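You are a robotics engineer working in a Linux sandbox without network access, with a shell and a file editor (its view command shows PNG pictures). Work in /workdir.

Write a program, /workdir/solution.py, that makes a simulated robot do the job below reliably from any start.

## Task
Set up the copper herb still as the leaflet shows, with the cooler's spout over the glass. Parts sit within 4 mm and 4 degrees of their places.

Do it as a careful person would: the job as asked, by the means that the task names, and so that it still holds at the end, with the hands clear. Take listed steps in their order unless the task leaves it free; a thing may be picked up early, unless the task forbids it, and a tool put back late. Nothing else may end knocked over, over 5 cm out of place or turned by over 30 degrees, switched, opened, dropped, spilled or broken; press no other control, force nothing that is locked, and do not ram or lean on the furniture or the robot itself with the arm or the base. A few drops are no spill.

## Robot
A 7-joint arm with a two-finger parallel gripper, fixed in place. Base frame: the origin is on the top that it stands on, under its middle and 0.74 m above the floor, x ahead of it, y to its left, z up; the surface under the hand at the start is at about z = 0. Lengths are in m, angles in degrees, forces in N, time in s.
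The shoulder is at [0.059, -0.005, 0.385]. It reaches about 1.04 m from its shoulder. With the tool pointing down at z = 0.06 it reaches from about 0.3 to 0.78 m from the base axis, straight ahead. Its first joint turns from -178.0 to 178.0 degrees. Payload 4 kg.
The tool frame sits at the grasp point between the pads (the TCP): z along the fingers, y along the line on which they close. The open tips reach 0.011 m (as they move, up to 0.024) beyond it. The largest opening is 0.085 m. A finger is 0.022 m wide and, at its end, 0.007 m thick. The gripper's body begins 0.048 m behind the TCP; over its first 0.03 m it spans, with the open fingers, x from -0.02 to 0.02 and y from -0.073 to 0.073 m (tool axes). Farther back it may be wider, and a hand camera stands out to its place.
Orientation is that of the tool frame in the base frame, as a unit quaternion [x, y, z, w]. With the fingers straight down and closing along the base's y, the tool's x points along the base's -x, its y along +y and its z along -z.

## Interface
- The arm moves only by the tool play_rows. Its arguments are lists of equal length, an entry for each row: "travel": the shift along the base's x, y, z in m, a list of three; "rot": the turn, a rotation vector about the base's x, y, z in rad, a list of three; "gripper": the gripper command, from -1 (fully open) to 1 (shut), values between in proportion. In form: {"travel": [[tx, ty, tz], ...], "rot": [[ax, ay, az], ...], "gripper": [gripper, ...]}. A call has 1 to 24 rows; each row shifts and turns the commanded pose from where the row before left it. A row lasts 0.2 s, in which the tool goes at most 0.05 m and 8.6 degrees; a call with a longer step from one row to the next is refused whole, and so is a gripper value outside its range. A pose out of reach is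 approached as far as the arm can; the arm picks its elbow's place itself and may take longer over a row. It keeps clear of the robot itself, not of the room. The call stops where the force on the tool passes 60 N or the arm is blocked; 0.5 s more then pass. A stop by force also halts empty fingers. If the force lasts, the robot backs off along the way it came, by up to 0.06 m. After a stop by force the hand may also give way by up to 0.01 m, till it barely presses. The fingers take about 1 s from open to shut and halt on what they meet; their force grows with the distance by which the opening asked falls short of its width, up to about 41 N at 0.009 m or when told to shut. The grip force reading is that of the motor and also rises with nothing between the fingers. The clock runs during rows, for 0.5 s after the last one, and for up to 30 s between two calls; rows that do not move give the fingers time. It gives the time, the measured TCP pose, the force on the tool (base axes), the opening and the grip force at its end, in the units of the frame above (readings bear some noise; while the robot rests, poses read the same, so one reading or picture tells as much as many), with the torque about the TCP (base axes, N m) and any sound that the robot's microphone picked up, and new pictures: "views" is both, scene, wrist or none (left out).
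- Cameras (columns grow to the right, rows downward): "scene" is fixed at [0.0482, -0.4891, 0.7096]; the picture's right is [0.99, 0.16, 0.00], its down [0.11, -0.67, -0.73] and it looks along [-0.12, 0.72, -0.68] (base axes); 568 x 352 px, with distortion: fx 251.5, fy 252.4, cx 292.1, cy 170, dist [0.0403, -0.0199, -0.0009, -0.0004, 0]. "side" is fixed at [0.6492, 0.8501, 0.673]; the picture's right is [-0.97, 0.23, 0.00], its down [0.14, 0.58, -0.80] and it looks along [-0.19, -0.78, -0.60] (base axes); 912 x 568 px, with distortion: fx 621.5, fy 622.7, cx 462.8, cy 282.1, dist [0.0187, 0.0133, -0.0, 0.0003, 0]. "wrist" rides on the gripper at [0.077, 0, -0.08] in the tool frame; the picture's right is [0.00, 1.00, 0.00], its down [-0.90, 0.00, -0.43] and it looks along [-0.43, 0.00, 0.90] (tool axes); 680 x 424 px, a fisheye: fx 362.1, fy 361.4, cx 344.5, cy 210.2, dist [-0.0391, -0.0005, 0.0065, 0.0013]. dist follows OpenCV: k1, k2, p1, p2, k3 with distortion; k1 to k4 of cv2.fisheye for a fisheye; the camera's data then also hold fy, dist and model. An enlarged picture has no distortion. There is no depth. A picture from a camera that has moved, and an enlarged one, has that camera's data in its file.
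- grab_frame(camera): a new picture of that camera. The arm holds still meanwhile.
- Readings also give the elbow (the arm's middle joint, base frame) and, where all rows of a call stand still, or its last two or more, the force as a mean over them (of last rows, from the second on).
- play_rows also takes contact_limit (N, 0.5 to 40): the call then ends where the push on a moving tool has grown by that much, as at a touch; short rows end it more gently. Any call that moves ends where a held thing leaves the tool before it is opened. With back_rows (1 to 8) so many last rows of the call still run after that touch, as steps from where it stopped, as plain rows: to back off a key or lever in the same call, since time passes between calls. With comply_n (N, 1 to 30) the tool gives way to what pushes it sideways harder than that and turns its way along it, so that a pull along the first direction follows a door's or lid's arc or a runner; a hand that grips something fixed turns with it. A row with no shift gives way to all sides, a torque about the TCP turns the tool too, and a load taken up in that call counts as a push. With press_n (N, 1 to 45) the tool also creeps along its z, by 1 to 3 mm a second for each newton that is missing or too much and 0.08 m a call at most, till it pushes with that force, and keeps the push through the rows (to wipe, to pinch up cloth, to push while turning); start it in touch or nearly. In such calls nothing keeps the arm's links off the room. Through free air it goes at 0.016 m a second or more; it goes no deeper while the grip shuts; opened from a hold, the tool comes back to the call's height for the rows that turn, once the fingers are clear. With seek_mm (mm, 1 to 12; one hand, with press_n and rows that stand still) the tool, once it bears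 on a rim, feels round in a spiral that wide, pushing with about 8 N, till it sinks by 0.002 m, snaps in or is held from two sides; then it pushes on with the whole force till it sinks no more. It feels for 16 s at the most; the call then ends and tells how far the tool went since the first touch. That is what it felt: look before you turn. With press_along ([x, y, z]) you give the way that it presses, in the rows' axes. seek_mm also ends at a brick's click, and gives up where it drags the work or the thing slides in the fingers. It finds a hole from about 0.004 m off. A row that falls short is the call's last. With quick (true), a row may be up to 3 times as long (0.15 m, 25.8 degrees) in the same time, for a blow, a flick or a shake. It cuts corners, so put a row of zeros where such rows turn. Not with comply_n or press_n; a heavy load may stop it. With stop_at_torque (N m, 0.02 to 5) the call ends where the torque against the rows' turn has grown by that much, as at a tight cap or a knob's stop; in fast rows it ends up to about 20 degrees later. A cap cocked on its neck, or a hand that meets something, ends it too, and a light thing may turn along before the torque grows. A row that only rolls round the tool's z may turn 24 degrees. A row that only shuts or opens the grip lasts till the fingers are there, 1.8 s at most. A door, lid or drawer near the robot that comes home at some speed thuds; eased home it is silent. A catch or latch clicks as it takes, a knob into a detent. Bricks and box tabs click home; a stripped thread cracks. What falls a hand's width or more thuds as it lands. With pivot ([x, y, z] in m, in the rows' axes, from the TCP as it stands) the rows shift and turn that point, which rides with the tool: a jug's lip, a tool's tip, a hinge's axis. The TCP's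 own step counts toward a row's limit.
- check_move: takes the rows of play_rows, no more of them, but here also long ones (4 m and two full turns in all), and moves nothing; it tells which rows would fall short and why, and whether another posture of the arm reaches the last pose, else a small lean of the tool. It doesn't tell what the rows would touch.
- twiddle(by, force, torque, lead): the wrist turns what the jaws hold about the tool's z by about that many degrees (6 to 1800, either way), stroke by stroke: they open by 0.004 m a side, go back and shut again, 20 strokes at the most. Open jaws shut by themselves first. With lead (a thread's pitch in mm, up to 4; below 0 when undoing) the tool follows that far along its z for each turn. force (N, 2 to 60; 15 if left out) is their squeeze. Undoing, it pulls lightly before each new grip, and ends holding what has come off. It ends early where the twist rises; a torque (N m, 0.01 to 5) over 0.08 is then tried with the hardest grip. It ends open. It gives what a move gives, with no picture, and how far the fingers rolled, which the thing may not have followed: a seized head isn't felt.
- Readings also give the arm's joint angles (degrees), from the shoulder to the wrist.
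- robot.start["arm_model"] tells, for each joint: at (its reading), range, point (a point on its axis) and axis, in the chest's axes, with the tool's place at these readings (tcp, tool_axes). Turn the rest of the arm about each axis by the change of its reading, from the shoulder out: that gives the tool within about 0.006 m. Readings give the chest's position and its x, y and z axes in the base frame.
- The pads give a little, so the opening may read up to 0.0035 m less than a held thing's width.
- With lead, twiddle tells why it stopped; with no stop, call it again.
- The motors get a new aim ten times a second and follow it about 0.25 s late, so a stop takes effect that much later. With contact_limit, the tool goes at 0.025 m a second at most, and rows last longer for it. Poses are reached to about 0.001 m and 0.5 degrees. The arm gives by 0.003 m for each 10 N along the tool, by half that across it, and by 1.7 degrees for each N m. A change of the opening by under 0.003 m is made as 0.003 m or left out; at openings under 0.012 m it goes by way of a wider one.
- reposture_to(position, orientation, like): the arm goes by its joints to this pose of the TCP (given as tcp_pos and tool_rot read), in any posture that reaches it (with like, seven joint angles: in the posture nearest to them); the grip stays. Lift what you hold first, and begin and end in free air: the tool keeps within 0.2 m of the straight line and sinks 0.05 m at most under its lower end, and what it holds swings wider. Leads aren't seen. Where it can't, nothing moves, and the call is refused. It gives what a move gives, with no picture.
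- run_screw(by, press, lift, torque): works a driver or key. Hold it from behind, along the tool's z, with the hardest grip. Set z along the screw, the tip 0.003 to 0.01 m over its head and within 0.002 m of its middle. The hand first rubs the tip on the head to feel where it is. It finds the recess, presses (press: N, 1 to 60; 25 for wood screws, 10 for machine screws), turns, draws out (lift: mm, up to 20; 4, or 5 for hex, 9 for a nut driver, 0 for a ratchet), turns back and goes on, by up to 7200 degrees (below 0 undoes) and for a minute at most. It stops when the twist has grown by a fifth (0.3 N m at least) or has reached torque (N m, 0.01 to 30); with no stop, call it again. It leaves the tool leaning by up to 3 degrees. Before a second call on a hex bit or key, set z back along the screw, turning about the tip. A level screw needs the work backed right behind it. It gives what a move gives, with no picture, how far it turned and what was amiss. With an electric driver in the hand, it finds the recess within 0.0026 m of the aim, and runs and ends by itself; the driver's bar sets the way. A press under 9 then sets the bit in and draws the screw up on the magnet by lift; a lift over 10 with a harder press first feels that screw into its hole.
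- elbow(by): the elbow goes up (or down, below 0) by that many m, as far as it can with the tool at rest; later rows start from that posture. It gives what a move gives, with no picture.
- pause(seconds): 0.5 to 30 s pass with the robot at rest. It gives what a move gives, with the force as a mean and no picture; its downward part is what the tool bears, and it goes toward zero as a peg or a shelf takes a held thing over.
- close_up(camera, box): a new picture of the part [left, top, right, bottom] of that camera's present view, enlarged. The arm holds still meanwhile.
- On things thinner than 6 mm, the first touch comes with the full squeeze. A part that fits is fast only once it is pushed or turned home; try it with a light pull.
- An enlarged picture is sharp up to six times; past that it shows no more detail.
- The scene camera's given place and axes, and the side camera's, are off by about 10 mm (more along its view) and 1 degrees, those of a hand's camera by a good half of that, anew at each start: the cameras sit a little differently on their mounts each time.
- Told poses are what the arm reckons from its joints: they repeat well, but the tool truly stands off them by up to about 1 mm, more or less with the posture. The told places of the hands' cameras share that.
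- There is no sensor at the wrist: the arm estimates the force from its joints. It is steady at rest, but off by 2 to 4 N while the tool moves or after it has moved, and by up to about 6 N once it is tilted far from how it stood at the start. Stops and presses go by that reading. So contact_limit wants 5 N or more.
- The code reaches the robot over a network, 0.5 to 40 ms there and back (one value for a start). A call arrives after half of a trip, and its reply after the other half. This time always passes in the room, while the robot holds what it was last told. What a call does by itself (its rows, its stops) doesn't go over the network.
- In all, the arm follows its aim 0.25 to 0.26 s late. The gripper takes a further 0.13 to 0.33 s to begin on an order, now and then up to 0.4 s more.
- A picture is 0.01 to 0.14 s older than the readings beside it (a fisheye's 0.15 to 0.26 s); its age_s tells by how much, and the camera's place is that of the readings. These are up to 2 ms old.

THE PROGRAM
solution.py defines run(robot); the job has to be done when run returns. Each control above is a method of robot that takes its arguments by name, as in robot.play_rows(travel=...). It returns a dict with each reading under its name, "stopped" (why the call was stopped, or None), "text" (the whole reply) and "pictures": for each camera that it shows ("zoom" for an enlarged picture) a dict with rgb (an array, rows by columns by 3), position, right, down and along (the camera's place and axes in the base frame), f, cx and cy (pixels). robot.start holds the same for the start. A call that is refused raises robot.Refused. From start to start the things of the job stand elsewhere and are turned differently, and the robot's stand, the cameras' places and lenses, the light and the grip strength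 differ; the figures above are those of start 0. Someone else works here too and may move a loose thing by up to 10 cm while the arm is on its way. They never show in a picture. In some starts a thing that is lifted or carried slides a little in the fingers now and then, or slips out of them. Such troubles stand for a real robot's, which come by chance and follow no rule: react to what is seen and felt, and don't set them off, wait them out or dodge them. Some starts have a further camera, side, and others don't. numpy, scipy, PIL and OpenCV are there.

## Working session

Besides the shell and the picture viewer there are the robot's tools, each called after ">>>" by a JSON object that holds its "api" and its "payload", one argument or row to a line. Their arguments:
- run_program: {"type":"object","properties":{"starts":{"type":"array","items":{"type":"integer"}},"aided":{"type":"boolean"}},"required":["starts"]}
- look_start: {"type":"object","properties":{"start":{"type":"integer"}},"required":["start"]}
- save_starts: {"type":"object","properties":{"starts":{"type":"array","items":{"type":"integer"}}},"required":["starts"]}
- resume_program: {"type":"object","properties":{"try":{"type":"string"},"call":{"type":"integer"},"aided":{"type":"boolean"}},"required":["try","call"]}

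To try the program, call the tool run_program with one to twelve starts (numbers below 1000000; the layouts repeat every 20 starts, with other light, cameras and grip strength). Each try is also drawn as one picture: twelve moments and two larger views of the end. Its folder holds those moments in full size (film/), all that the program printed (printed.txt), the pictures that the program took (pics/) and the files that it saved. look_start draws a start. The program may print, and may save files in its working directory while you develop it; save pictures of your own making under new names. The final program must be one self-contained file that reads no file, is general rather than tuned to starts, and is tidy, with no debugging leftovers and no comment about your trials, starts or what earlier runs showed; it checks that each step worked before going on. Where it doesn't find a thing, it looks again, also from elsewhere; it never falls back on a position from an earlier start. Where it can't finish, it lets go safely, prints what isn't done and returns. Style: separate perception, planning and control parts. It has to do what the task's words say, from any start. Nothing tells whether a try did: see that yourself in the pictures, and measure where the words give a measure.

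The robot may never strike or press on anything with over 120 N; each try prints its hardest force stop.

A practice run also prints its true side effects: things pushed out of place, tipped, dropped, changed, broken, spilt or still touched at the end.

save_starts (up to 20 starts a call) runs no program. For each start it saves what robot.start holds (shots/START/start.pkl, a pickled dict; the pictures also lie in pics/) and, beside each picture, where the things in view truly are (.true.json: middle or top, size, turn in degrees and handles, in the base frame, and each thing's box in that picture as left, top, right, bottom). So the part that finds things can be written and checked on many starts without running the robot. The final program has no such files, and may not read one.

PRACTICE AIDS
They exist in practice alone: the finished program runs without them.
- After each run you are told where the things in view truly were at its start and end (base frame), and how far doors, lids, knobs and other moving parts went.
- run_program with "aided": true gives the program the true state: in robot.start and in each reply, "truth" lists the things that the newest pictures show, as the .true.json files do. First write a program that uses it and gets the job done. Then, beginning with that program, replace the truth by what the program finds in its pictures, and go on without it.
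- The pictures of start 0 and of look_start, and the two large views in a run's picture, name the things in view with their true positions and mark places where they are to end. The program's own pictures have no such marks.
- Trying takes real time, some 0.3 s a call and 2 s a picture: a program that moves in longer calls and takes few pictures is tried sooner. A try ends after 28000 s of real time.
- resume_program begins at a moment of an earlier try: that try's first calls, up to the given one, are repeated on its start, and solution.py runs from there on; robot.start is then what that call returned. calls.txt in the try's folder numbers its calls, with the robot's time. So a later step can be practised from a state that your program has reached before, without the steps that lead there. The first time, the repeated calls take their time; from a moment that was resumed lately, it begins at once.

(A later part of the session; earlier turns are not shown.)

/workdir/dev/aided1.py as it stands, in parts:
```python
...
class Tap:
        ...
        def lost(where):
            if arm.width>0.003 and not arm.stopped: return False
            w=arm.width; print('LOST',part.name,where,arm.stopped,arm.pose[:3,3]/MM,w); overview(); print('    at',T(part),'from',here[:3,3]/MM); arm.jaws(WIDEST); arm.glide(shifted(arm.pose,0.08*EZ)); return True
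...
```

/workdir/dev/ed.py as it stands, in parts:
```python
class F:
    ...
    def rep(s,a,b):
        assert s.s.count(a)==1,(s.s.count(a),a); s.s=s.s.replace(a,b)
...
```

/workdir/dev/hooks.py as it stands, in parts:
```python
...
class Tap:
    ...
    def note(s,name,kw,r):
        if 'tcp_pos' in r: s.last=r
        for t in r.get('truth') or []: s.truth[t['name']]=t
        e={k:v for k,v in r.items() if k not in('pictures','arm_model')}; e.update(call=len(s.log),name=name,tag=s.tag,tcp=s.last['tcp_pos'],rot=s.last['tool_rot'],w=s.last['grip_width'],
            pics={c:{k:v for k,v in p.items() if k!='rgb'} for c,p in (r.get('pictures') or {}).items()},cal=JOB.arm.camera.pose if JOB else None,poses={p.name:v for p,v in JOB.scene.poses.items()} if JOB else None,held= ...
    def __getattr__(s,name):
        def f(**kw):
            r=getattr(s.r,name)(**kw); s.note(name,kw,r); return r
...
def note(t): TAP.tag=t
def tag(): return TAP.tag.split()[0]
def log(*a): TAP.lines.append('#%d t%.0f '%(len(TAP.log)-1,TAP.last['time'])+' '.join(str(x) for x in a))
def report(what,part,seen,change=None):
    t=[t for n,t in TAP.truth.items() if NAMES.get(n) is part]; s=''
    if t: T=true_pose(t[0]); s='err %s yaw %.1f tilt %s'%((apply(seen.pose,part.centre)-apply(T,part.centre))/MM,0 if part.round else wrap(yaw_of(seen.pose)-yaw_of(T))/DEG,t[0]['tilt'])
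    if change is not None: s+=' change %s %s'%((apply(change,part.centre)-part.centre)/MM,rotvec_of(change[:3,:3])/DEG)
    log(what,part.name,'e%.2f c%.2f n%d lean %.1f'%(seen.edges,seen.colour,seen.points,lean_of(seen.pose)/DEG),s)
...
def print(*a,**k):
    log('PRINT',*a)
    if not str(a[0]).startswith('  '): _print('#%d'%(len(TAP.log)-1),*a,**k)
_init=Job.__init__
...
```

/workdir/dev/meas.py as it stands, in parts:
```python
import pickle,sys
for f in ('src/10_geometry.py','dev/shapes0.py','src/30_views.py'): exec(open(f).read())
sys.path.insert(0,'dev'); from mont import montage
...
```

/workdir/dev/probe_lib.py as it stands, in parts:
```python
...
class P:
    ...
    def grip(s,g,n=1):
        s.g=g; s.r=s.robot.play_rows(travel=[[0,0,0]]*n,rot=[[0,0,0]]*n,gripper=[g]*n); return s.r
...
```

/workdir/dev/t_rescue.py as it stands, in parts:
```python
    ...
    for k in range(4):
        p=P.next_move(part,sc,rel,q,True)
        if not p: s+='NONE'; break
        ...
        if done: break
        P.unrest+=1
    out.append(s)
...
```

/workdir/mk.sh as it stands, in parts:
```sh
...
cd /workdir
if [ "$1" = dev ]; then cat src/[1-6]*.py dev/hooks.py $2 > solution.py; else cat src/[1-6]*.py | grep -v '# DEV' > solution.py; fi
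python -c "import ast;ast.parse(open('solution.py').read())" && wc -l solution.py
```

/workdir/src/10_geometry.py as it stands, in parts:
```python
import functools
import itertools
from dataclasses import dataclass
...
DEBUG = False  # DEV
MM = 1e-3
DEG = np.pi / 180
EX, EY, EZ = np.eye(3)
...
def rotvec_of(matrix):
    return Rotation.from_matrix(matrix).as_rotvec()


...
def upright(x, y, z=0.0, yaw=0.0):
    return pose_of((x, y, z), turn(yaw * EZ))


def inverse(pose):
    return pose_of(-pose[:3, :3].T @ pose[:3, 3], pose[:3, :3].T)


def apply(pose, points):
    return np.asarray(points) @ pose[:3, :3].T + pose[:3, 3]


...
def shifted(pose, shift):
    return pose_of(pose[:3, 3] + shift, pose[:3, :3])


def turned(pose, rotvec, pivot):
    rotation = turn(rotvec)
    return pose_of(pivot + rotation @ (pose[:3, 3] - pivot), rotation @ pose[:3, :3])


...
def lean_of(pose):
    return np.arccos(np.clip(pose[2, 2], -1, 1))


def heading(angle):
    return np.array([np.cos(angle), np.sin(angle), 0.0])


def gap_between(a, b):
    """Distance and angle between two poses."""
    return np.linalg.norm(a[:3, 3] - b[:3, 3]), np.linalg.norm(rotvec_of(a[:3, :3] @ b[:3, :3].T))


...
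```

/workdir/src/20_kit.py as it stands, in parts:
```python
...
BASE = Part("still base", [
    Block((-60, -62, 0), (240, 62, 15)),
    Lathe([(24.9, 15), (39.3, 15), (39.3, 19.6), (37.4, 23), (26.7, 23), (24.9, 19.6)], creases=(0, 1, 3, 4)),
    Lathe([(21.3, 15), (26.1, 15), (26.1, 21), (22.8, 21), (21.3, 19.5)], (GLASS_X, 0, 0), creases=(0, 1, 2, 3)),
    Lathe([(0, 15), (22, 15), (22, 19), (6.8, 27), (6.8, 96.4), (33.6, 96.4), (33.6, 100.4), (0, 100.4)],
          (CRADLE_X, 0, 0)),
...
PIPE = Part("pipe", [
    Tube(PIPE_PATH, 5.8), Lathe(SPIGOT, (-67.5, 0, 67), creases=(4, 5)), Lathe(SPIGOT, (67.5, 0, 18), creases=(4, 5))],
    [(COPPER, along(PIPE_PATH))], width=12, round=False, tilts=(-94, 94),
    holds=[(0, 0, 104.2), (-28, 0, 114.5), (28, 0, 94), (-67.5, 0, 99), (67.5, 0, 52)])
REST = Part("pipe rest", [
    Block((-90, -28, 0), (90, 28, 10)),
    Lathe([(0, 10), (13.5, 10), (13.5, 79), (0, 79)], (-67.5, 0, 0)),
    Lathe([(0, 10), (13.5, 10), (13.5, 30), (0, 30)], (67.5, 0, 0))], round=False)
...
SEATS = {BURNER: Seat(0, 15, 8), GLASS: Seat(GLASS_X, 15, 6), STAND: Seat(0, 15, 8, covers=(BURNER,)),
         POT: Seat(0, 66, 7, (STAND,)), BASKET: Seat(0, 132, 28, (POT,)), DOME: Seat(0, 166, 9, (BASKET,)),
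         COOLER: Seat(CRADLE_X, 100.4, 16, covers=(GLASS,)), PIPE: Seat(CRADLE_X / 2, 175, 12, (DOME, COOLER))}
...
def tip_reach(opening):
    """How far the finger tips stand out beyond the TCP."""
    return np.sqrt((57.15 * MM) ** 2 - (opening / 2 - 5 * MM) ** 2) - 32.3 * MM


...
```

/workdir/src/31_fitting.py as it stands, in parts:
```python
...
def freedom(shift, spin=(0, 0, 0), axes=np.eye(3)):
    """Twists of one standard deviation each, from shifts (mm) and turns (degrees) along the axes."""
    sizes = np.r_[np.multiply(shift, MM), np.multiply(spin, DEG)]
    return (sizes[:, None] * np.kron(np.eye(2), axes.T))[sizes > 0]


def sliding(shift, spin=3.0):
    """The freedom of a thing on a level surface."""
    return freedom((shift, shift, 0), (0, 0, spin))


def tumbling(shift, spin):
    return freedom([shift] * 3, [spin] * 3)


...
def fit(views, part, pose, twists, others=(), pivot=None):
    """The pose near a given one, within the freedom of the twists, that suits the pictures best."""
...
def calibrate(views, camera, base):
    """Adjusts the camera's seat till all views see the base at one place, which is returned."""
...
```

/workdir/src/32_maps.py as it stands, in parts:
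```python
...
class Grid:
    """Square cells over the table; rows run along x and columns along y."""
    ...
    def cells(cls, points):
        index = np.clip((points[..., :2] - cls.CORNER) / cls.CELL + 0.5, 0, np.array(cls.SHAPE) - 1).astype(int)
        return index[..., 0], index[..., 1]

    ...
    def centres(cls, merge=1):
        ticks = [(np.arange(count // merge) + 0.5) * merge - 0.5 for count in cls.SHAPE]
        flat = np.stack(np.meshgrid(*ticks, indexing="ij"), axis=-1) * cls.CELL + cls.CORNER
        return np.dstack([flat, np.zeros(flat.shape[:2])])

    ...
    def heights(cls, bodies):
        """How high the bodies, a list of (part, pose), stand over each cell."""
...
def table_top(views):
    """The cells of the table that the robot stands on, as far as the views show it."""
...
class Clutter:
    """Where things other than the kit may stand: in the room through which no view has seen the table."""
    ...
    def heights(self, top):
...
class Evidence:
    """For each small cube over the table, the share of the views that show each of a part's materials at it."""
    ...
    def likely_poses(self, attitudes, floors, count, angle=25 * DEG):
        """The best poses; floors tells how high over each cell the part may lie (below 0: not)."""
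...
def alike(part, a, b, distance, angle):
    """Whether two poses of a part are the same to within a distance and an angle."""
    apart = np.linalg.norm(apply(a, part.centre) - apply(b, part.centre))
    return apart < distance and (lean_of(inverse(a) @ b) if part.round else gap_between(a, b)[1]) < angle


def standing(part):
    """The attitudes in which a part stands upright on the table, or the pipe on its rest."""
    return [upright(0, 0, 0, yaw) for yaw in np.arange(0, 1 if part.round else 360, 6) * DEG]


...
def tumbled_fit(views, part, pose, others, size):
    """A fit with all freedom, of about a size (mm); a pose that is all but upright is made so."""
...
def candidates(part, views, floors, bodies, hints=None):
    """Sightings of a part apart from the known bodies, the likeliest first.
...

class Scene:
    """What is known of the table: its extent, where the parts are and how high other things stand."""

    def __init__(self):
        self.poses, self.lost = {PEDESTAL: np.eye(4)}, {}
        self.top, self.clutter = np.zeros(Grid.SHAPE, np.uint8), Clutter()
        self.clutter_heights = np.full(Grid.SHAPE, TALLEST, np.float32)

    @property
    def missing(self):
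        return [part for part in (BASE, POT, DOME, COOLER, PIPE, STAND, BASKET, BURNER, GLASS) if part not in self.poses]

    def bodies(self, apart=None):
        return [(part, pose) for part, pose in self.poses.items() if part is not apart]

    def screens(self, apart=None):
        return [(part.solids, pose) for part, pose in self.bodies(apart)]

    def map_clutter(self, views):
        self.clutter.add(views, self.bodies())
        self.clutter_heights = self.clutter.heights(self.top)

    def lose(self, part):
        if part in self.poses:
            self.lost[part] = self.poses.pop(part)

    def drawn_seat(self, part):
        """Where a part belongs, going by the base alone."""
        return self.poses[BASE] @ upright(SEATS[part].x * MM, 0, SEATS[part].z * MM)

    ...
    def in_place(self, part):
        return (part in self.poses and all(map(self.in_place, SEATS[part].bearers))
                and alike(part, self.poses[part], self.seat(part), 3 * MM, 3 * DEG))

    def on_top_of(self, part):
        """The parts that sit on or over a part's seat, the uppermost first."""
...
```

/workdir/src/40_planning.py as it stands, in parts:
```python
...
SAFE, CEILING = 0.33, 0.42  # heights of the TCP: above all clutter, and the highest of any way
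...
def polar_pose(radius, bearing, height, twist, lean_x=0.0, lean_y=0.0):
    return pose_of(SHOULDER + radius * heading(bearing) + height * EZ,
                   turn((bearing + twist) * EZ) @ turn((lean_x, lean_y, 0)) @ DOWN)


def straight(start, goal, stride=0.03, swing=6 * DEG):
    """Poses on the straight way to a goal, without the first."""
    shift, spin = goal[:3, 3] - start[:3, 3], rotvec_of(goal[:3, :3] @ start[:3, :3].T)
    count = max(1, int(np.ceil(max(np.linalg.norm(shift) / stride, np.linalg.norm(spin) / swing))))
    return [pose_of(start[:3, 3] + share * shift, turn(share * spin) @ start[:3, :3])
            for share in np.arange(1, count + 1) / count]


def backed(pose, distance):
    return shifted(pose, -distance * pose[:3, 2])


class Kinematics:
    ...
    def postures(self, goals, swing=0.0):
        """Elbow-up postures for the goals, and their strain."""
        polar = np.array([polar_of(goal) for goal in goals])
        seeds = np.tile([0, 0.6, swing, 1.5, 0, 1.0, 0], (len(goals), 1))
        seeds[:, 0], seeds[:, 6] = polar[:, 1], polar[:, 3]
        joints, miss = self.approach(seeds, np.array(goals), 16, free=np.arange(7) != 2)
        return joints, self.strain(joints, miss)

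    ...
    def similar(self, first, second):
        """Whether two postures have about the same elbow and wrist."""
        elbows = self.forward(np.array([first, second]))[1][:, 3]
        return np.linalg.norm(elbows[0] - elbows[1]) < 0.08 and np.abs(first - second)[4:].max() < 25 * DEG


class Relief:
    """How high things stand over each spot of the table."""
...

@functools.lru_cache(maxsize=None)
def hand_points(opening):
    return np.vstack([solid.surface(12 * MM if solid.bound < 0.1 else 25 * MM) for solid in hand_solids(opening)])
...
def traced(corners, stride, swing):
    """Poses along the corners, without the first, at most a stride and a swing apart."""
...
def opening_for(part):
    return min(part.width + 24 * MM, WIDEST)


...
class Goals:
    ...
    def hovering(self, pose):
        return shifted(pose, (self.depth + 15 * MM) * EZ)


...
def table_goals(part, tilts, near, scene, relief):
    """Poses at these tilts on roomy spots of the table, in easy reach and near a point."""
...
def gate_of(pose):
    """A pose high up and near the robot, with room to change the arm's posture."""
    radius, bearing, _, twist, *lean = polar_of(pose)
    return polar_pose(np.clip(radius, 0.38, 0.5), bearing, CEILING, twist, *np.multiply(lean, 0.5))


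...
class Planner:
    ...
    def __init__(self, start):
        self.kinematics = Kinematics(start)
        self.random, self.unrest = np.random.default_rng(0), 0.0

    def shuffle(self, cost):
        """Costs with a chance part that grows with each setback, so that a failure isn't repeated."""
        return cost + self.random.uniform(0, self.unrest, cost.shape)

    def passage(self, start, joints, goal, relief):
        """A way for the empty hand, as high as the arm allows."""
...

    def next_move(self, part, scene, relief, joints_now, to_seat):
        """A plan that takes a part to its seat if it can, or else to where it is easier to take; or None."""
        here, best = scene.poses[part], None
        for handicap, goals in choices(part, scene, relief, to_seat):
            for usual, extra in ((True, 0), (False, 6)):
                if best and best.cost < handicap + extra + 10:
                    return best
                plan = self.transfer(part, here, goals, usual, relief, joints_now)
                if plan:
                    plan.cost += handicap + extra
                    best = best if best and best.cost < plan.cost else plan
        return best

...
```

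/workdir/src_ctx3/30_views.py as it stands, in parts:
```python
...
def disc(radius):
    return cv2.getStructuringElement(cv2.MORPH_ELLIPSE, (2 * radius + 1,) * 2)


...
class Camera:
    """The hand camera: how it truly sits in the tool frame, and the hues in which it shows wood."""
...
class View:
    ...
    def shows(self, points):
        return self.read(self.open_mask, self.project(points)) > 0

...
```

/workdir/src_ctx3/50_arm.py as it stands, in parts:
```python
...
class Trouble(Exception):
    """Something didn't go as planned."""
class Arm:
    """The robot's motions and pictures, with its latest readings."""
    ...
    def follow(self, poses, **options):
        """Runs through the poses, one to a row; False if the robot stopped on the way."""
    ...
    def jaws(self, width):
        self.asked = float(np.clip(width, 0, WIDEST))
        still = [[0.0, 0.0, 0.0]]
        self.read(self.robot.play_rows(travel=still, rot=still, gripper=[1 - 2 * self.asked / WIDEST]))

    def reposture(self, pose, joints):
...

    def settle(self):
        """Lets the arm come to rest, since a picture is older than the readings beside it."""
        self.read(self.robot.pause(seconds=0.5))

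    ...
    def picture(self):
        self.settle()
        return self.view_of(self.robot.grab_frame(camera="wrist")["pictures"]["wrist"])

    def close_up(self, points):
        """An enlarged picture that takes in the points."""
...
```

```bash
cd /workdir && cat > src/60_job.py <<'EOF'


# ======================================================================================
# Control: finding things
# ======================================================================================

class Scout:
    """Takes the empty hand about, and keeps the scene up to date by what the camera shows."""

    def __init__(self, arm, planner, scene):
        self.arm, self.planner, self.scene = arm, planner, scene

    def travel(self, goal, posture, suits=lambda posture: True):
        """Takes the empty hand to a pose, in about the given posture."""
        arm, planner, relief = self.arm, self.planner, relief_of(self.scene)
        way = planner.passage(arm.pose, arm.joints, goal, relief)
        if not (way.open and planner.kinematics.similar(way.posture, posture) and suits(way.posture)):
            gate = gate_of(goal)
            way = planner.passage(arm.pose, arm.joints, gate, relief)
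            arm.follow((way if way.open else planner.passage(arm.pose, arm.joints, gate_of(arm.pose), relief)).poses)
            if arm.pose[2, 3] > SAFE:
                arm.reposture(gate, planner.passage(goal, posture, gate, relief).posture)
            way = planner.passage(arm.pose, arm.joints, goal, relief)
        if not way.open:
            raise Trouble("the arm finds no way to a place")
        arm.move(way.poses)

    def circle(self, point, distance, count, apart=None, slant=30 * DEG):
        """Yields each time that the camera has come to see a point from another side."""
        eyes, failures = [], 0
        while len(eyes) < count:
            lookout = self.planner.lookout(point, distance, relief_of(self.scene), self.arm.joints, eyes,
                                           self.scene.screens(apart), slant)
            try:
                if not lookout:
                    raise Trouble("there is no place from which to look")
                eyes.append((lookout[0] @ Camera.NOMINAL)[:3, 3])
                self.travel(*lookout)
            except Trouble:
                count, failures = count + 1, failures + 1
                if failures > 2:
                    raise
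            else:
                yield

    def look_around(self, spot, count):
        """Pictures of a spot on the table from several sides."""
        return [self.arm.picture() for _ in self.circle(np.r_[spot[:2], 0.03], 0.33, count)]

    def close_ups(self, part, pose, count):
        """Enlarged pictures of a part's place from several sides."""
        return [self.arm.close_up(apply(pose, part.skin))
                for _ in self.circle(apply(pose, part.centre), 0.3, count, part)]

    def sweep(self, views, variant):
        """Adds pictures of the whole table to the views; the hand stays over what has been seen to be table."""
        shift, twist = (0, 12, -8)[variant % 3] * DEG, (40, -60, 80)[variant % 3] * DEG
        pending = [polar_pose(0.33, bearing * DEG + shift, 0.36, twist * (-1) ** (k + 1), 0, -15 * DEG)
                   for k, bearing in enumerate(range(-90, 91, 30))]
        pending += [polar_pose(0.58, bearing * DEG + shift, 0.34, 0, 0, -35 * DEG) for bearing in range(-75, 76, 25)]
        while True:
            self.scene.top = np.maximum(table_top(views), self.scene.top)
            inner = cv2.erode(self.scene.top, disc(8))
            ready = [k for k, pose in enumerate(pending) if inner[Grid.cells(pose[:3, 3])]]
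            if not ready:
                return
            goal = pending.pop(min(ready, key=lambda k: gap_between(self.arm.pose, pending[k])[0]))
            note('survey')  # DEV
            with contextlib.suppress(Trouble):
                self.travel(goal, self.planner.kinematics.postures([goal])[0][0])
            views.append(self.arm.picture())

    def find_base(self, views):
        """Finds the base and, by close looks at it from three sides, how the camera sits on the hand."""
        scene, camera = self.scene, self.arm.camera
        evidence = Evidence(BASE, views, scene.bodies(), 14)
        for pose in evidence.likely_poses(standing(BASE), np.minimum(scene.floors(), 0), 3):
            mounting = camera.pose
            scene.poses[BASE] = calibrate(views, camera, pose)
            scene.map_clutter(views)
            note('base')  # DEV
            close_ups = self.close_ups(BASE, scene.poses[BASE], 3)
            scene.poses[BASE] = calibrate(views + close_ups, camera, scene.poses[BASE])
            seen = fit(close_ups, BASE, scene.poses[BASE], sliding(1, 0.3))
            report('base', BASE, seen)  # DEV
            if seen.sure:
                return
            camera.pose = mounting
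            del scene.poses[BASE]

    def locate(self, part, views, floors, hints=None):
        """Looks for a part in the views, and has a close look where they leave doubt."""
        scene = self.scene
        for seen in itertools.islice(candidates(part, views, floors, scene.bodies(), hints), 4):
            report('cand', part, seen)  # DEV
            note('near ' + part.name)  # DEV
            if not on_its_feet(seen.pose):
                seen = tumbled_fit(self.close_ups(part, seen.pose, 3), part, seen.pose, scene.screens(), 2)
            elif seen.edges < 0.22:
                seen = fit(self.close_ups(part, seen.pose, 2), part, seen.pose, sliding(3), scene.screens())
            report('found', part, seen)  # DEV
            if seen.sure:
                scene.place(part, seen.pose)
                return

    def survey(self):
        """Finds the whole kit, and maps what else stands on the table."""
        scene, views = self.scene, [self.arm.first_view]
        for variant in range(3):
            self.sweep(views, variant)
            if BASE in scene.missing:
                self.find_base(views)
            if BASE not in scene.missing:
                for part in scene.missing:
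                    self.locate(part, views, scene.floors())
            if not scene.missing:
                scene.clutter = Clutter()
                scene.map_clutter(views)
                return
        raise Trouble("not found: " + ", ".join(part.name for part in scene.missing))

    def search(self, part):
        """Finds a part again that is no longer where it was: first round that place, then all over the table."""
        scene, last = self.scene, self.scene.lost[part]
        hints = [last, scene.drawn_seat(part)] if part in SEATS else None
        note('search ' + part.name)  # DEV
        views = self.look_around(last[:3, 3], 4)
        near = np.linalg.norm((Grid.centres() - last[:3, 3])[..., :2], axis=2) < 0.3
        self.locate(part, views, np.where(near, scene.floors(), -1), hints)
        for variant in range(2):
            if part in scene.missing:
                self.sweep(views, variant)
                self.locate(part, views, scene.floors(), hints)
        if part in scene.missing:
            raise Trouble(f"the {part.name} is not to be found")

    def confirm(self, part, tolerance):
        """Checks by a close-up that a part is about where it is thought to be, and notes where exactly."""
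        pose = self.scene.poses[part]
        view = self.arm.close_up(apply(pose, part.skin))
        seen = fit([view], part, pose, freedom((tolerance, tolerance, 0.4), (0, 0, 3)), self.scene.screens(part))
        report(tag(), part, seen)  # DEV
        if not seen.sure:
            raise Trouble(f"the {part.name} is not where it should be")
        self.scene.poses[part] = seen.pose
        return seen

    def review(self):
        """Checks the still from three sides; what is plainly not in its place counts as lost."""
        scene = self.scene
        parts = [BASE, *filter(scene.in_place, SEATS)]
        points = np.vstack([apply(scene.poses[part], part.skin) for part in parts])
        middle = apply(scene.poses[BASE], (0.08, 0, 0.45 * points[:, 2].max()))
        note('review')  # DEV
        views = [self.arm.close_up(points) for _ in self.circle(middle, 0.36, 3, BASE, 55 * DEG)]
        for part in misplaced(views, parts, scene):
            print(f"The {part.name} seems to be out of place.")
            scene.lose(part)


# ======================================================================================
# Control: moving a part
# ======================================================================================

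class Handler:
    """Moves one part, and watches how it lies in the fingers."""
    NUDGES = [np.zeros(3)] * 2 + [3 * MM * heading(angle * DEG) for angle in (0, 180, 60, 240, 120, 300)]

    def __init__(self, scout, part):
        self.scout, self.part = scout, part
        self.arm, self.planner, self.scene = scout.arm, scout.planner, scout.scene
        self.relief = relief_of(self.scene, part)
        self.held, self.clarity, self.lifted = None, 0.0, False

    def take(self, plan):
        """Grips the part; it is looked at from above, between the open fingers and in the grip."""
        arm, scout, part = self.arm, self.scout, self.part
        trial = functools.partial(self.planner.trial, part, plan, relief=self.relief)
        self.scene.poses[part] = plan.here
        arm.jaws(opening_for(part))
        scout.travel(backed(plan.here @ plan.grip, Planner.HOVER), plan.posture,
                     lambda posture: trial(posture) < trial(plan.posture) + 5)
        note('hover ' + part.name)  # DEV
        pick = scout.confirm(part, 3).pose @ plan.grip
        arm.move(traced([arm.pose, backed(pick, Planner.HOVER - 0.015), pick], 0.005, 2 * DEG), contact_limit=12)
        note('open ' + part.name)  # DEV
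        scout.confirm(part, 1.5)
        arm.jaws(0)
        if not self.gripping:
            raise Trouble(f"the fingers missed the {part.name}")
        note('shut ' + part.name)  # DEV
        seen = scout.confirm(part, 1.5)
        self.held, self.clarity = inverse(arm.pose) @ seen.pose, seen.edges

    @property
    def gripping(self):
        return abs(self.arm.width - self.part.width) < min(5 * MM, self.part.width / 2)

    def bear(self, way, **options):
        """Moves the hand with the part in it; False if the robot stopped on the way."""
        arrived, self.lifted = self.arm.follow(way, **options), True
        self.scene.poses[self.part] = self.arm.pose @ self.held
        if "left the tool" in (self.arm.stopped or "") or not self.gripping:
            self.held = None
            raise Trouble(f"the {self.part.name} slipped out of the fingers")
        return arrived

    def check_hold(self):
        """Sees how the part lies in the fingers now, and returns its pose."""
        arm, part = self.arm, self.part
        view = arm.close_up(apply(arm.pose @ self.held, part.skin))
        seen = in_hand(view, part, arm.pose @ self.held, self.scene.screens(part), self.clarity)
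        report(tag(), part, seen, inverse(arm.pose @ self.held) @ seen.pose)  # DEV
        if seen.sure:
            self.held = inverse(arm.pose) @ seen.pose
        self.bear([])
        return self.scene.poses[part]

    def carry(self, goals, goal):
        """Brings the part over one of the goals, the given one if it can, and returns that goal."""
        arm, part = self.arm, self.part
        self.bear(straight(arm.pose, shifted(arm.pose, Planner.LIFT * EZ), 0.008))
        for _ in range(3):
            delivery = self.planner.delivery(part, self.held, arm.pose, arm.joints, goals, self.relief, goal)
            if not delivery:
                break
            goal, way = delivery
            if not self.bear(way.poses):
                break
            note('above ' + part.name)  # DEV
            if alike(part, self.check_hold(), goals.hovering(goal), 4 * MM, 4 * DEG):
                return goal
        raise Trouble(f"the arm can't bring the {part.name} to its place")

    def lower(self, goal, depth):
        """Lowers the part till it touches; True if it has then come down to the goal, else it is raised again."""
        arm, part, slack = self.arm, self.part, 3 * MM if depth else 15 * MM

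        def tool_at(height):
            return shifted(goal, height * EZ) @ inverse(self.held)

        self.bear(straight(arm.pose, tool_at(depth + 6 * MM), 0.004))
        self.bear(straight(arm.pose, tool_at(-slack - 3 * MM), 0.0015), contact_limit=6)
        note('touch ' + part.name)  # DEV
        log('touch', part.name, (arm.pose[:3, 3] - tool_at(0)[:3, 3]) / MM, arm.force, bool(arm.stopped))  # DEV
        height = (apply(self.check_hold(), part.centre) - apply(goal, part.centre))[2]
        if abs(height) < slack:
            return True
        self.bear(straight(arm.pose, shifted(arm.pose, max(depth + 6 * MM - height, 4 * MM) * EZ), 0.003))
        return False

    def release(self):
        arm, self.held = self.arm, None
        arm.jaws(max(arm.width, self.part.width + 16 * MM))
        arm.follow(straight(arm.pose, backed(arm.pose, 0.08), 0.005), contact_limit=15)

    def put(self, goals, goal=None):
        """Sets the held part down at one of the goals; where it catches on a rim, it tries a little aside."""
        goal = self.carry(goals, goal)
        if not any(self.lower(shifted(goal, nudge), goals.depth) for nudge in self.NUDGES):
            raise Trouble(f"the {self.part.name} doesn't go down into its place")
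        self.scene.poses[self.part] = goal
        self.release()

    def let_go(self):
        """Frees the hand after a setback; what it still holds is set down first."""
        arm, part = self.arm, self.part
        for tilts in ([0], part.tilts[:1]):
            if self.held is not None:
                with contextlib.suppress(Trouble):
                    return self.put(table_goals(part, tilts, arm.pose[:3, 3], self.scene, self.relief))
        arm.settle(2)
        if arm.asked == 0 and arm.width > 3 * MM and self.lifted:
            arm.follow(straight(arm.pose, shifted(arm.pose, -arm.pose[2, 3] * EZ), 0.003), contact_limit=6)
        self.release()
        arm.settle(3)


# ======================================================================================
# Control: the job
# ======================================================================================

class Job:
    """Sets the parts in their seats in the leaflet's order, and makes good what goes wrong on the way."""
    STEPS, SETBACKS = 70, 12

    def __init__(self, robot):
        self.arm, self.planner, self.scene = Arm(robot), Planner(robot.start), Scene()
        self.scout = Scout(self.arm, self.planner, self.scene)
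        self.review_due = False

    @property
    def undone(self):
        return [part for part in SEATS if not self.scene.in_place(part)]

    def plan(self, part, to_seat):
        """A plan for a part; where room seems scarce, the camera first looks round it."""
        scene = self.scene
        plan = self.planner.next_move(part, scene, self.arm.joints, to_seat)
        if not plan or plan.cost > 15:
            note('tight ' + part.name)  # DEV
            log('tight', part.name, plan and round(plan.cost, 1))  # DEV
            scene.map_clutter(self.scout.look_around(scene.poses[part][:3, 3], 3))
            plan = self.planner.next_move(part, scene, self.arm.joints, to_seat)
        if not plan:
            raise Trouble(f"the arm finds no way to move the {part.name}")
        log('plan', part.name, 'cost %.1f depth %.0f lean %.0f>%.0f tool %.0f>%.0f' % (plan.cost, plan.goals.depth / MM, lean_of(plan.here) / DEG, lean_of(plan.goal) / DEG, 180 - lean_of(plan.here @ plan.grip) / DEG, 180 - lean_of(plan.goal @ plan.grip) / DEG))  # DEV
        return plan

    def move(self, part, to_seat):
        """Takes a part to its seat, or to a spot on the table, and checks that it has got there."""
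        plan, scene = self.plan(part, to_seat), self.scene
        handler = Handler(self.scout, part)
        setattr(self, 'handler', handler)  # DEV
        try:
            handler.take(plan)
            handler.put(plan.goals, plan.goal)
        except Trouble:
            handler.let_go()
            self.review_due |= handler.lifted
            scene.lose(part)
            raise
        try:
            note('done ' + part.name)  # DEV
            seated = scene.in_place(part)
            self.scout.confirm(part, 1.5 if seated else 3)
            if seated and not scene.in_place(part):
                raise Trouble(f"the {part.name} sits off its place")
        except Trouble:
            scene.lose(part)
            raise
        self.review_due |= not self.undone

    def step(self):
        """Does the next thing that is needed."""
        scene = self.scene
        if scene.missing:
            self.scout.search(scene.missing[0])
        elif self.review_due:
            self.scout.review()
            self.review_due = False
        else:
            in_the_way = scene.on_top_of(self.undone[0])
            self.move((in_the_way or self.undone)[0], to_seat=not in_the_way)

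    def run(self):
        self.scout.survey()
        for _ in range(self.STEPS):
            if not (self.undone or self.review_due) or self.planner.setbacks > self.SETBACKS:
                return
            try:
                self.step()
            except Trouble as trouble:
                print(f"Setback: {trouble}.")
                self.planner.setbacks += 1


def run(robot):
    job = Job(robot)
    try:
        job.run()
    except Trouble as trouble:
        print(f"Giving up: {trouble}.")
    if job.undone:
        print("Not in place:", ", ".join(part.name for part in job.undone))
    else:
        print("The still is set up.")
EOF
PYTHONPATH=dev python - <<'EOF'
from ed import F
with F('src/10_geometry.py') as f:
    f.rep("import functools\n","import contextlib\nimport functools\n")
with F('src/50_arm.py') as f:
    f.rep("def settle(self):","def settle(self, seconds=0.5):")
    f.rep("pause(seconds=0.5)","pause(seconds=seconds)")
with F('src/40_planning.py') as f:
    f.rep("self.random, self.unrest = np.random.default_rng(0), 0.0","self.random, self.setbacks = np.random.default_rng(0), 0")
    f.rep("self.random.uniform(0, self.unrest, cost.shape)","self.random.uniform(0, min(self.setbacks, 4), cost.shape)")
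    f.rep("def next_move(self, part, scene, relief, joints_now, to_seat):","def next_move(self, part, scene, joints_now, to_seat):")
    f.rep("here, best = scene.poses[part], None","here, relief, best = scene.poses[part], relief_of(scene, part), None")
    f.rep('''@functools.lru_cache(maxsize=None)
def hand_points''','''def relief_of(scene, apart=None):
    """The heights of all things but one; a part that is missing might be anywhere."""
    return Relief(scene.bodies(apart), np.maximum(scene.clutter_heights, np.float32(0.14 if scene.missing else 0)))


@functools.lru_cache(maxsize=None)
def hand_points''')
with F('src/32_maps.py') as f:
    f.rep('''    def lose(self, part):''','''    def floors(self):
        """How high over each cell a part may have come to rest; below 0 off the table."""
        return np.where(self.top, cv2.dilate(Grid.heights(self.bodies()), disc(6)), -1)

    def place(self, part, pose):
        self.poses[part] = pose
        if part is PIPE and on_its_feet(pose):
            self.poses[REST] = pose

    def lose(self, part):''')
    f.rep('''def standing(part):''','''def on_its_feet(pose):
    return lean_of(pose) < 1 * DEG and abs(pose[2, 3]) < 3 * MM


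def standing(part):''')
    f.rep('''class Scene:''','''def in_hand(view, part, pose, others, clarity):
    """A held part, which may have slid or swung since it showed edges of this clarity at this pose."""
    axes, pinch = view.tool[:3, :3], apply(view.tool, (tip_reach(part.width) - 12 * MM) * EZ)
    twists = np.vstack([freedom((1.5, 0.3, 1), (0, 2, 0), axes), freedom((0, 0, 4), (1, 1, 4))])
    kept, seen = (fit([view], part, pose, share * twists, others, pinch) for share in (0.1, 1))
    DEBUG and log('   hand kept %.3f free %.3f clarity %.2f' % (kept.edges, seen.edges, clarity), (apply(seen.pose, part.centre) - apply(pose, part.centre)) / MM, rotvec_of(seen.pose[:3, :3] @ pose[:3, :3].T) / DEG)  # DEV
    seen = kept if kept.edges > 0.95 * seen.edges else seen
    if seen.edges < 0.85 * clarity:
        starts = [shifted(pose, -drop * MM * EZ) @ upright(0, 0, 0, yaw * DEG)
                  for drop in (6, 12) for yaw in ((0,) if part.round else (-10, 0, 10))]
        starts += [turned(pose, swing * DEG * axes[:, 1], pinch) for swing in range(-64, 65, 8)]
        other = max((fit([view], part, start, twists, others, pinch) for start in starts), key=lambda s: s.edges)
        seen = other if other.edges > 1.15 * seen.edges else seen
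    return seen


def misplaced(views, parts, scene):
    """Yields those of the still's parts that the views show to be off their places."""
    vouched = set()
    for part in reversed(parts):
        pose = scene.poses[part]
        seen = fit(views, part, pose, tumbling(1.5, 1.5), scene.screens(part))
        report('review', part, seen, inverse(pose) @ seen.pose)  # DEV
        if part in vouched or seen.sure and alike(part, seen.pose, pose, 3 * MM, 3 * DEG):
            vouched.update(SEATS[part].bearers if part in SEATS else ())
        elif seen.points > 150:
            yield part


class Scene:''')
with F('dev/hooks.py') as f:
    f.rep("held=JOB.held if JOB else None","held=getattr(getattr(JOB,'handler',None),'held',None)")
    f.rep("    if not str(a[0]).startswith('  '): _print","    if not str(a[0]).startswith('  ') and 'is set up' not in str(a[0]): _print")
with F('dev/t_rescue.py') as f:
    f.rep("P.next_move(part,sc,rel,q,True)","P.next_move(part,sc,q,True)"); f.rep("P.unrest+=1","P.setbacks+=1")
EOF
grep -n "next_move\|unrest" dev/*.py; cat dev/load.py | head -20; ./mk.sh dev
```

```text
dev/t_rescue.py:19:        p=P.next_move(part,sc,q,True)
import glob, pickle, sys, json, time, os
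for f in sorted(glob.glob('/workdir/src/[1-5]*.py')): exec(compile(open(f).read(),f,'exec'))
sys.path.insert(0,'/workdir/dev'); from mont import montage
np.set_printoptions(precision=2,suppress=True,linewidth=200)
NAMES={'still base':BASE,'spirit burner':BURNER,'liqueur glass':GLASS,'iron pot stand':STAND,'copper still pot':POT,'herb basket':BASKET,'copper onion dome':DOME,'copper cooler':COOLER,'swan neck pipe':PIPE,'pipe rest':REST}
def true_pose(t):
    part=NAMES[t['name']]; p=upright(*t['centre'][:2],t['foot_top_z'][0]-part.skin[:,2].min(),t['yaw']*DEG)
    return p@upright({BASE:-.09,COOLER:-.0205}.get(part,0),0)
def layout(s):
    th={}
    for c in ('scene','side','wrist'):
        for t in json.load(open(f'/workdir/shots/{s%20}/pics/000_{c}.true.json'))['things']:
            if t['name'] in NAMES: th[NAMES[t['name']]]=true_pose(t)
    return th
def read_run(d, mount=None):
    """entries with .view for wrist/zoom pictures, and truth so far"""
    L=pickle.load(open(f'{d}/log.pkl','rb')); mount=mount or Camera(cv2.imread(f'{d}/pics/000_wrist.png')[...,::-1]); T={}; out=[]
    files={c:sorted(glob.glob(f'{d}/pics/*_{c}.png')) for c in('wrist','zoom')}; n={c:0 for c in files}
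    for e in L:
        for t in e.get('truth') or []: T[t['name']]=t
2028 solution.py
```

>>> {"api": "run_program", "payload": {
  "starts": [0,7,12],
  "aided": true
}}

```text
start 0: the program ran to its end; ended at 453 s after 252 calls; force stops 0; side effects: none; picture: runs/018_start0/film.png
truly, at the start (base frame, m): still base middle [0.355, 0.136, 0.058], turned 127.0 degrees; spirit burner middle [0.512, 0.245, 0.02], turned -6.0 degrees; iron pot stand middle [0.684, 0.347, 0.029], turned -154.0 degrees; copper still pot middle [0.68, 0.142, 0.047], turned -151.0 degrees; herb basket middle [0.811, 0.286, 0.022], turned -132.0 degrees; copper onion dome middle [0.153, -0.149, 0.044], turned 145.0 degrees; liqueur glass middle [0.231, -0.259, 0.034], turned 147.0 degrees; copper cooler middle [0.391, -0.158, 0.053], turned -104.0 degrees; swan neck pipe middle [0.546, -0.008, 0.074], turned -136.0 degrees; pipe rest middle [0.546, -0.008, 0.04], turned -136.0 degrees
truly, at the end (base frame, m): still base middle [0.355, 0.136, 0.058], turned 127.0 degrees; spirit burner middle [0.409, 0.064, 0.035], turned -29.0 degrees; iron pot stand middle [0.409, 0.064, 0.044], turned -116.0 degrees; copper still pot middle [0.41, 0.064, 0.113], turned -151.0 degrees; herb basket middle [0.409, 0.064, 0.154], turned -57.0 degrees; copper onion dome middle [0.409, 0.064, 0.21], turned -110.0 degrees; liqueur glass middle [0.289, 0.226, 0.049], turned -71.0 degrees; copper cooler middle [0.316, 0.189, 0.153], turned 127.0 degrees; swan neck pipe middle [0.368, 0.118, 0.249], turned 126.0 degrees

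start 7: the program ran to its end; ended at 1347 s after 652 calls; force stops 0; side effects: none; picture: runs/018_start7/film.png
truly, at the start (base frame, m): still base middle [0.331, -0.157, 0.058], turned 69.0 degrees; spirit burner middle [0.235, 0.357, 0.02], turned -150.0 degrees; iron pot stand middle [0.169, 0.218, 0.029], turned 128.0 degrees; copper still pot middle [0.408, 0.19, 0.047], turned -48.0 degrees; herb basket middle [0.302, 0.262, 0.022], turned -65.0 degrees; copper onion dome middle [0.672, -0.271, 0.044], turned -167.0 degrees; liqueur glass middle [0.623, -0.111, 0.034], turned -20.0 degrees; copper cooler middle [0.506, -0.308, 0.053], turned -81.0 degrees; swan neck pipe middle [0.521, -0.006, 0.074], turned -62.0 degrees; pipe rest middle [0.521, -0.006, 0.04], turned -62.0 degrees; leaflet middle [0.692, 0.23, 0.133], turned -47.0 degrees
truly, at the end (base frame, m): still base middle [0.331, -0.157, 0.058], turned 69.0 degrees; spirit burner middle [0.299, -0.242, 0.035], turned 175.0 degrees; iron pot stand middle [0.299, -0.242, 0.044], turned 93.0 degrees; copper still pot middle [0.3, -0.243, 0.113], turned -108.0 degrees; herb basket middle [0.3, -0.243, 0.154], turned -125.0 degrees; copper onion dome middle [0.3, -0.243, 0.21], turned -47.0 degrees; liqueur glass middle [0.37, -0.053, 0.049], turned 40.0 degrees; copper cooler middle [0.354, -0.096, 0.153], turned 69.0 degrees; swan neck pipe middle [0.324, -0.179, 0.249], turned 70.0 degrees; pipe rest middle [0.521, -0.006, 0.04], turned -62.0 degrees
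#77 Setback: the arm can't bring the spirit burner to its place.
#114 Setback: the arm finds no way to a place.
#151 Setback: the arm can't bring the spirit burner to its place.
#200 Setback: the arm can't bring the spirit burner to its place.
#247 Setback: the arm can't bring the spirit burner to its place.
#284 Setback: the hand didn't get through (stopped in row 19: the force on the tool changed by as much as was asked; the commanded pose now lies on the row's line, as far along as the tool got).
#394 Setback: the glass doesn't go down into its place.
#512 Setback: the arm can't bring the herb basket to its place.

start 12: the program ran to its end; ended at 472 s after 265 calls; force stops 0; side effects: none; picture: runs/018_start12/film.png
truly, at the start (base frame, m): still base middle [0.598, 0.188, 0.058], turned 97.0 degrees; spirit burner middle [0.411, 0.223, 0.02], turned 79.0 degrees; iron pot stand middle [0.212, 0.347, 0.029], turned 92.0 degrees; copper still pot middle [0.358, 0.397, 0.047], turned 103.0 degrees; herb basket middle [0.294, 0.21, 0.022], turned 23.0 degrees; copper onion dome middle [0.883, 0.203, 0.044], turned -72.0 degrees; liqueur glass middle [0.728, 0.216, 0.034], turned 126.0 degrees; copper cooler middle [0.713, 0.452, 0.053], turned -148.0 degrees; swan neck pipe middle [0.533, 0.415, 0.074], turned -2.0 degrees; pipe rest middle [0.533, 0.415, 0.04], turned -2.0 degrees
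truly, at the end (base frame, m): still base middle [0.598, 0.188, 0.058], turned 97.0 degrees; spirit burner middle [0.609, 0.099, 0.035], turned 11.0 degrees; iron pot stand middle [0.61, 0.099, 0.044], turned 41.0 degrees; copper still pot middle [0.61, 0.099, 0.113], turned 43.0 degrees; herb basket middle [0.61, 0.1, 0.154], turned -52.0 degrees; copper onion dome middle [0.609, 0.1, 0.21], turned -103.0 degrees; liqueur glass middle [0.584, 0.3, 0.049], turned 58.0 degrees; copper cooler middle [0.59, 0.253, 0.153], turned 97.0 degrees; swan neck pipe middle [0.601, 0.166, 0.249], turned 97.0 degrees
#49 Setback: the hand didn't get through (stopped in row 18: the force on the tool changed by as much as was asked; the commanded pose now lies on the row's line, as far along as the tool got).
```

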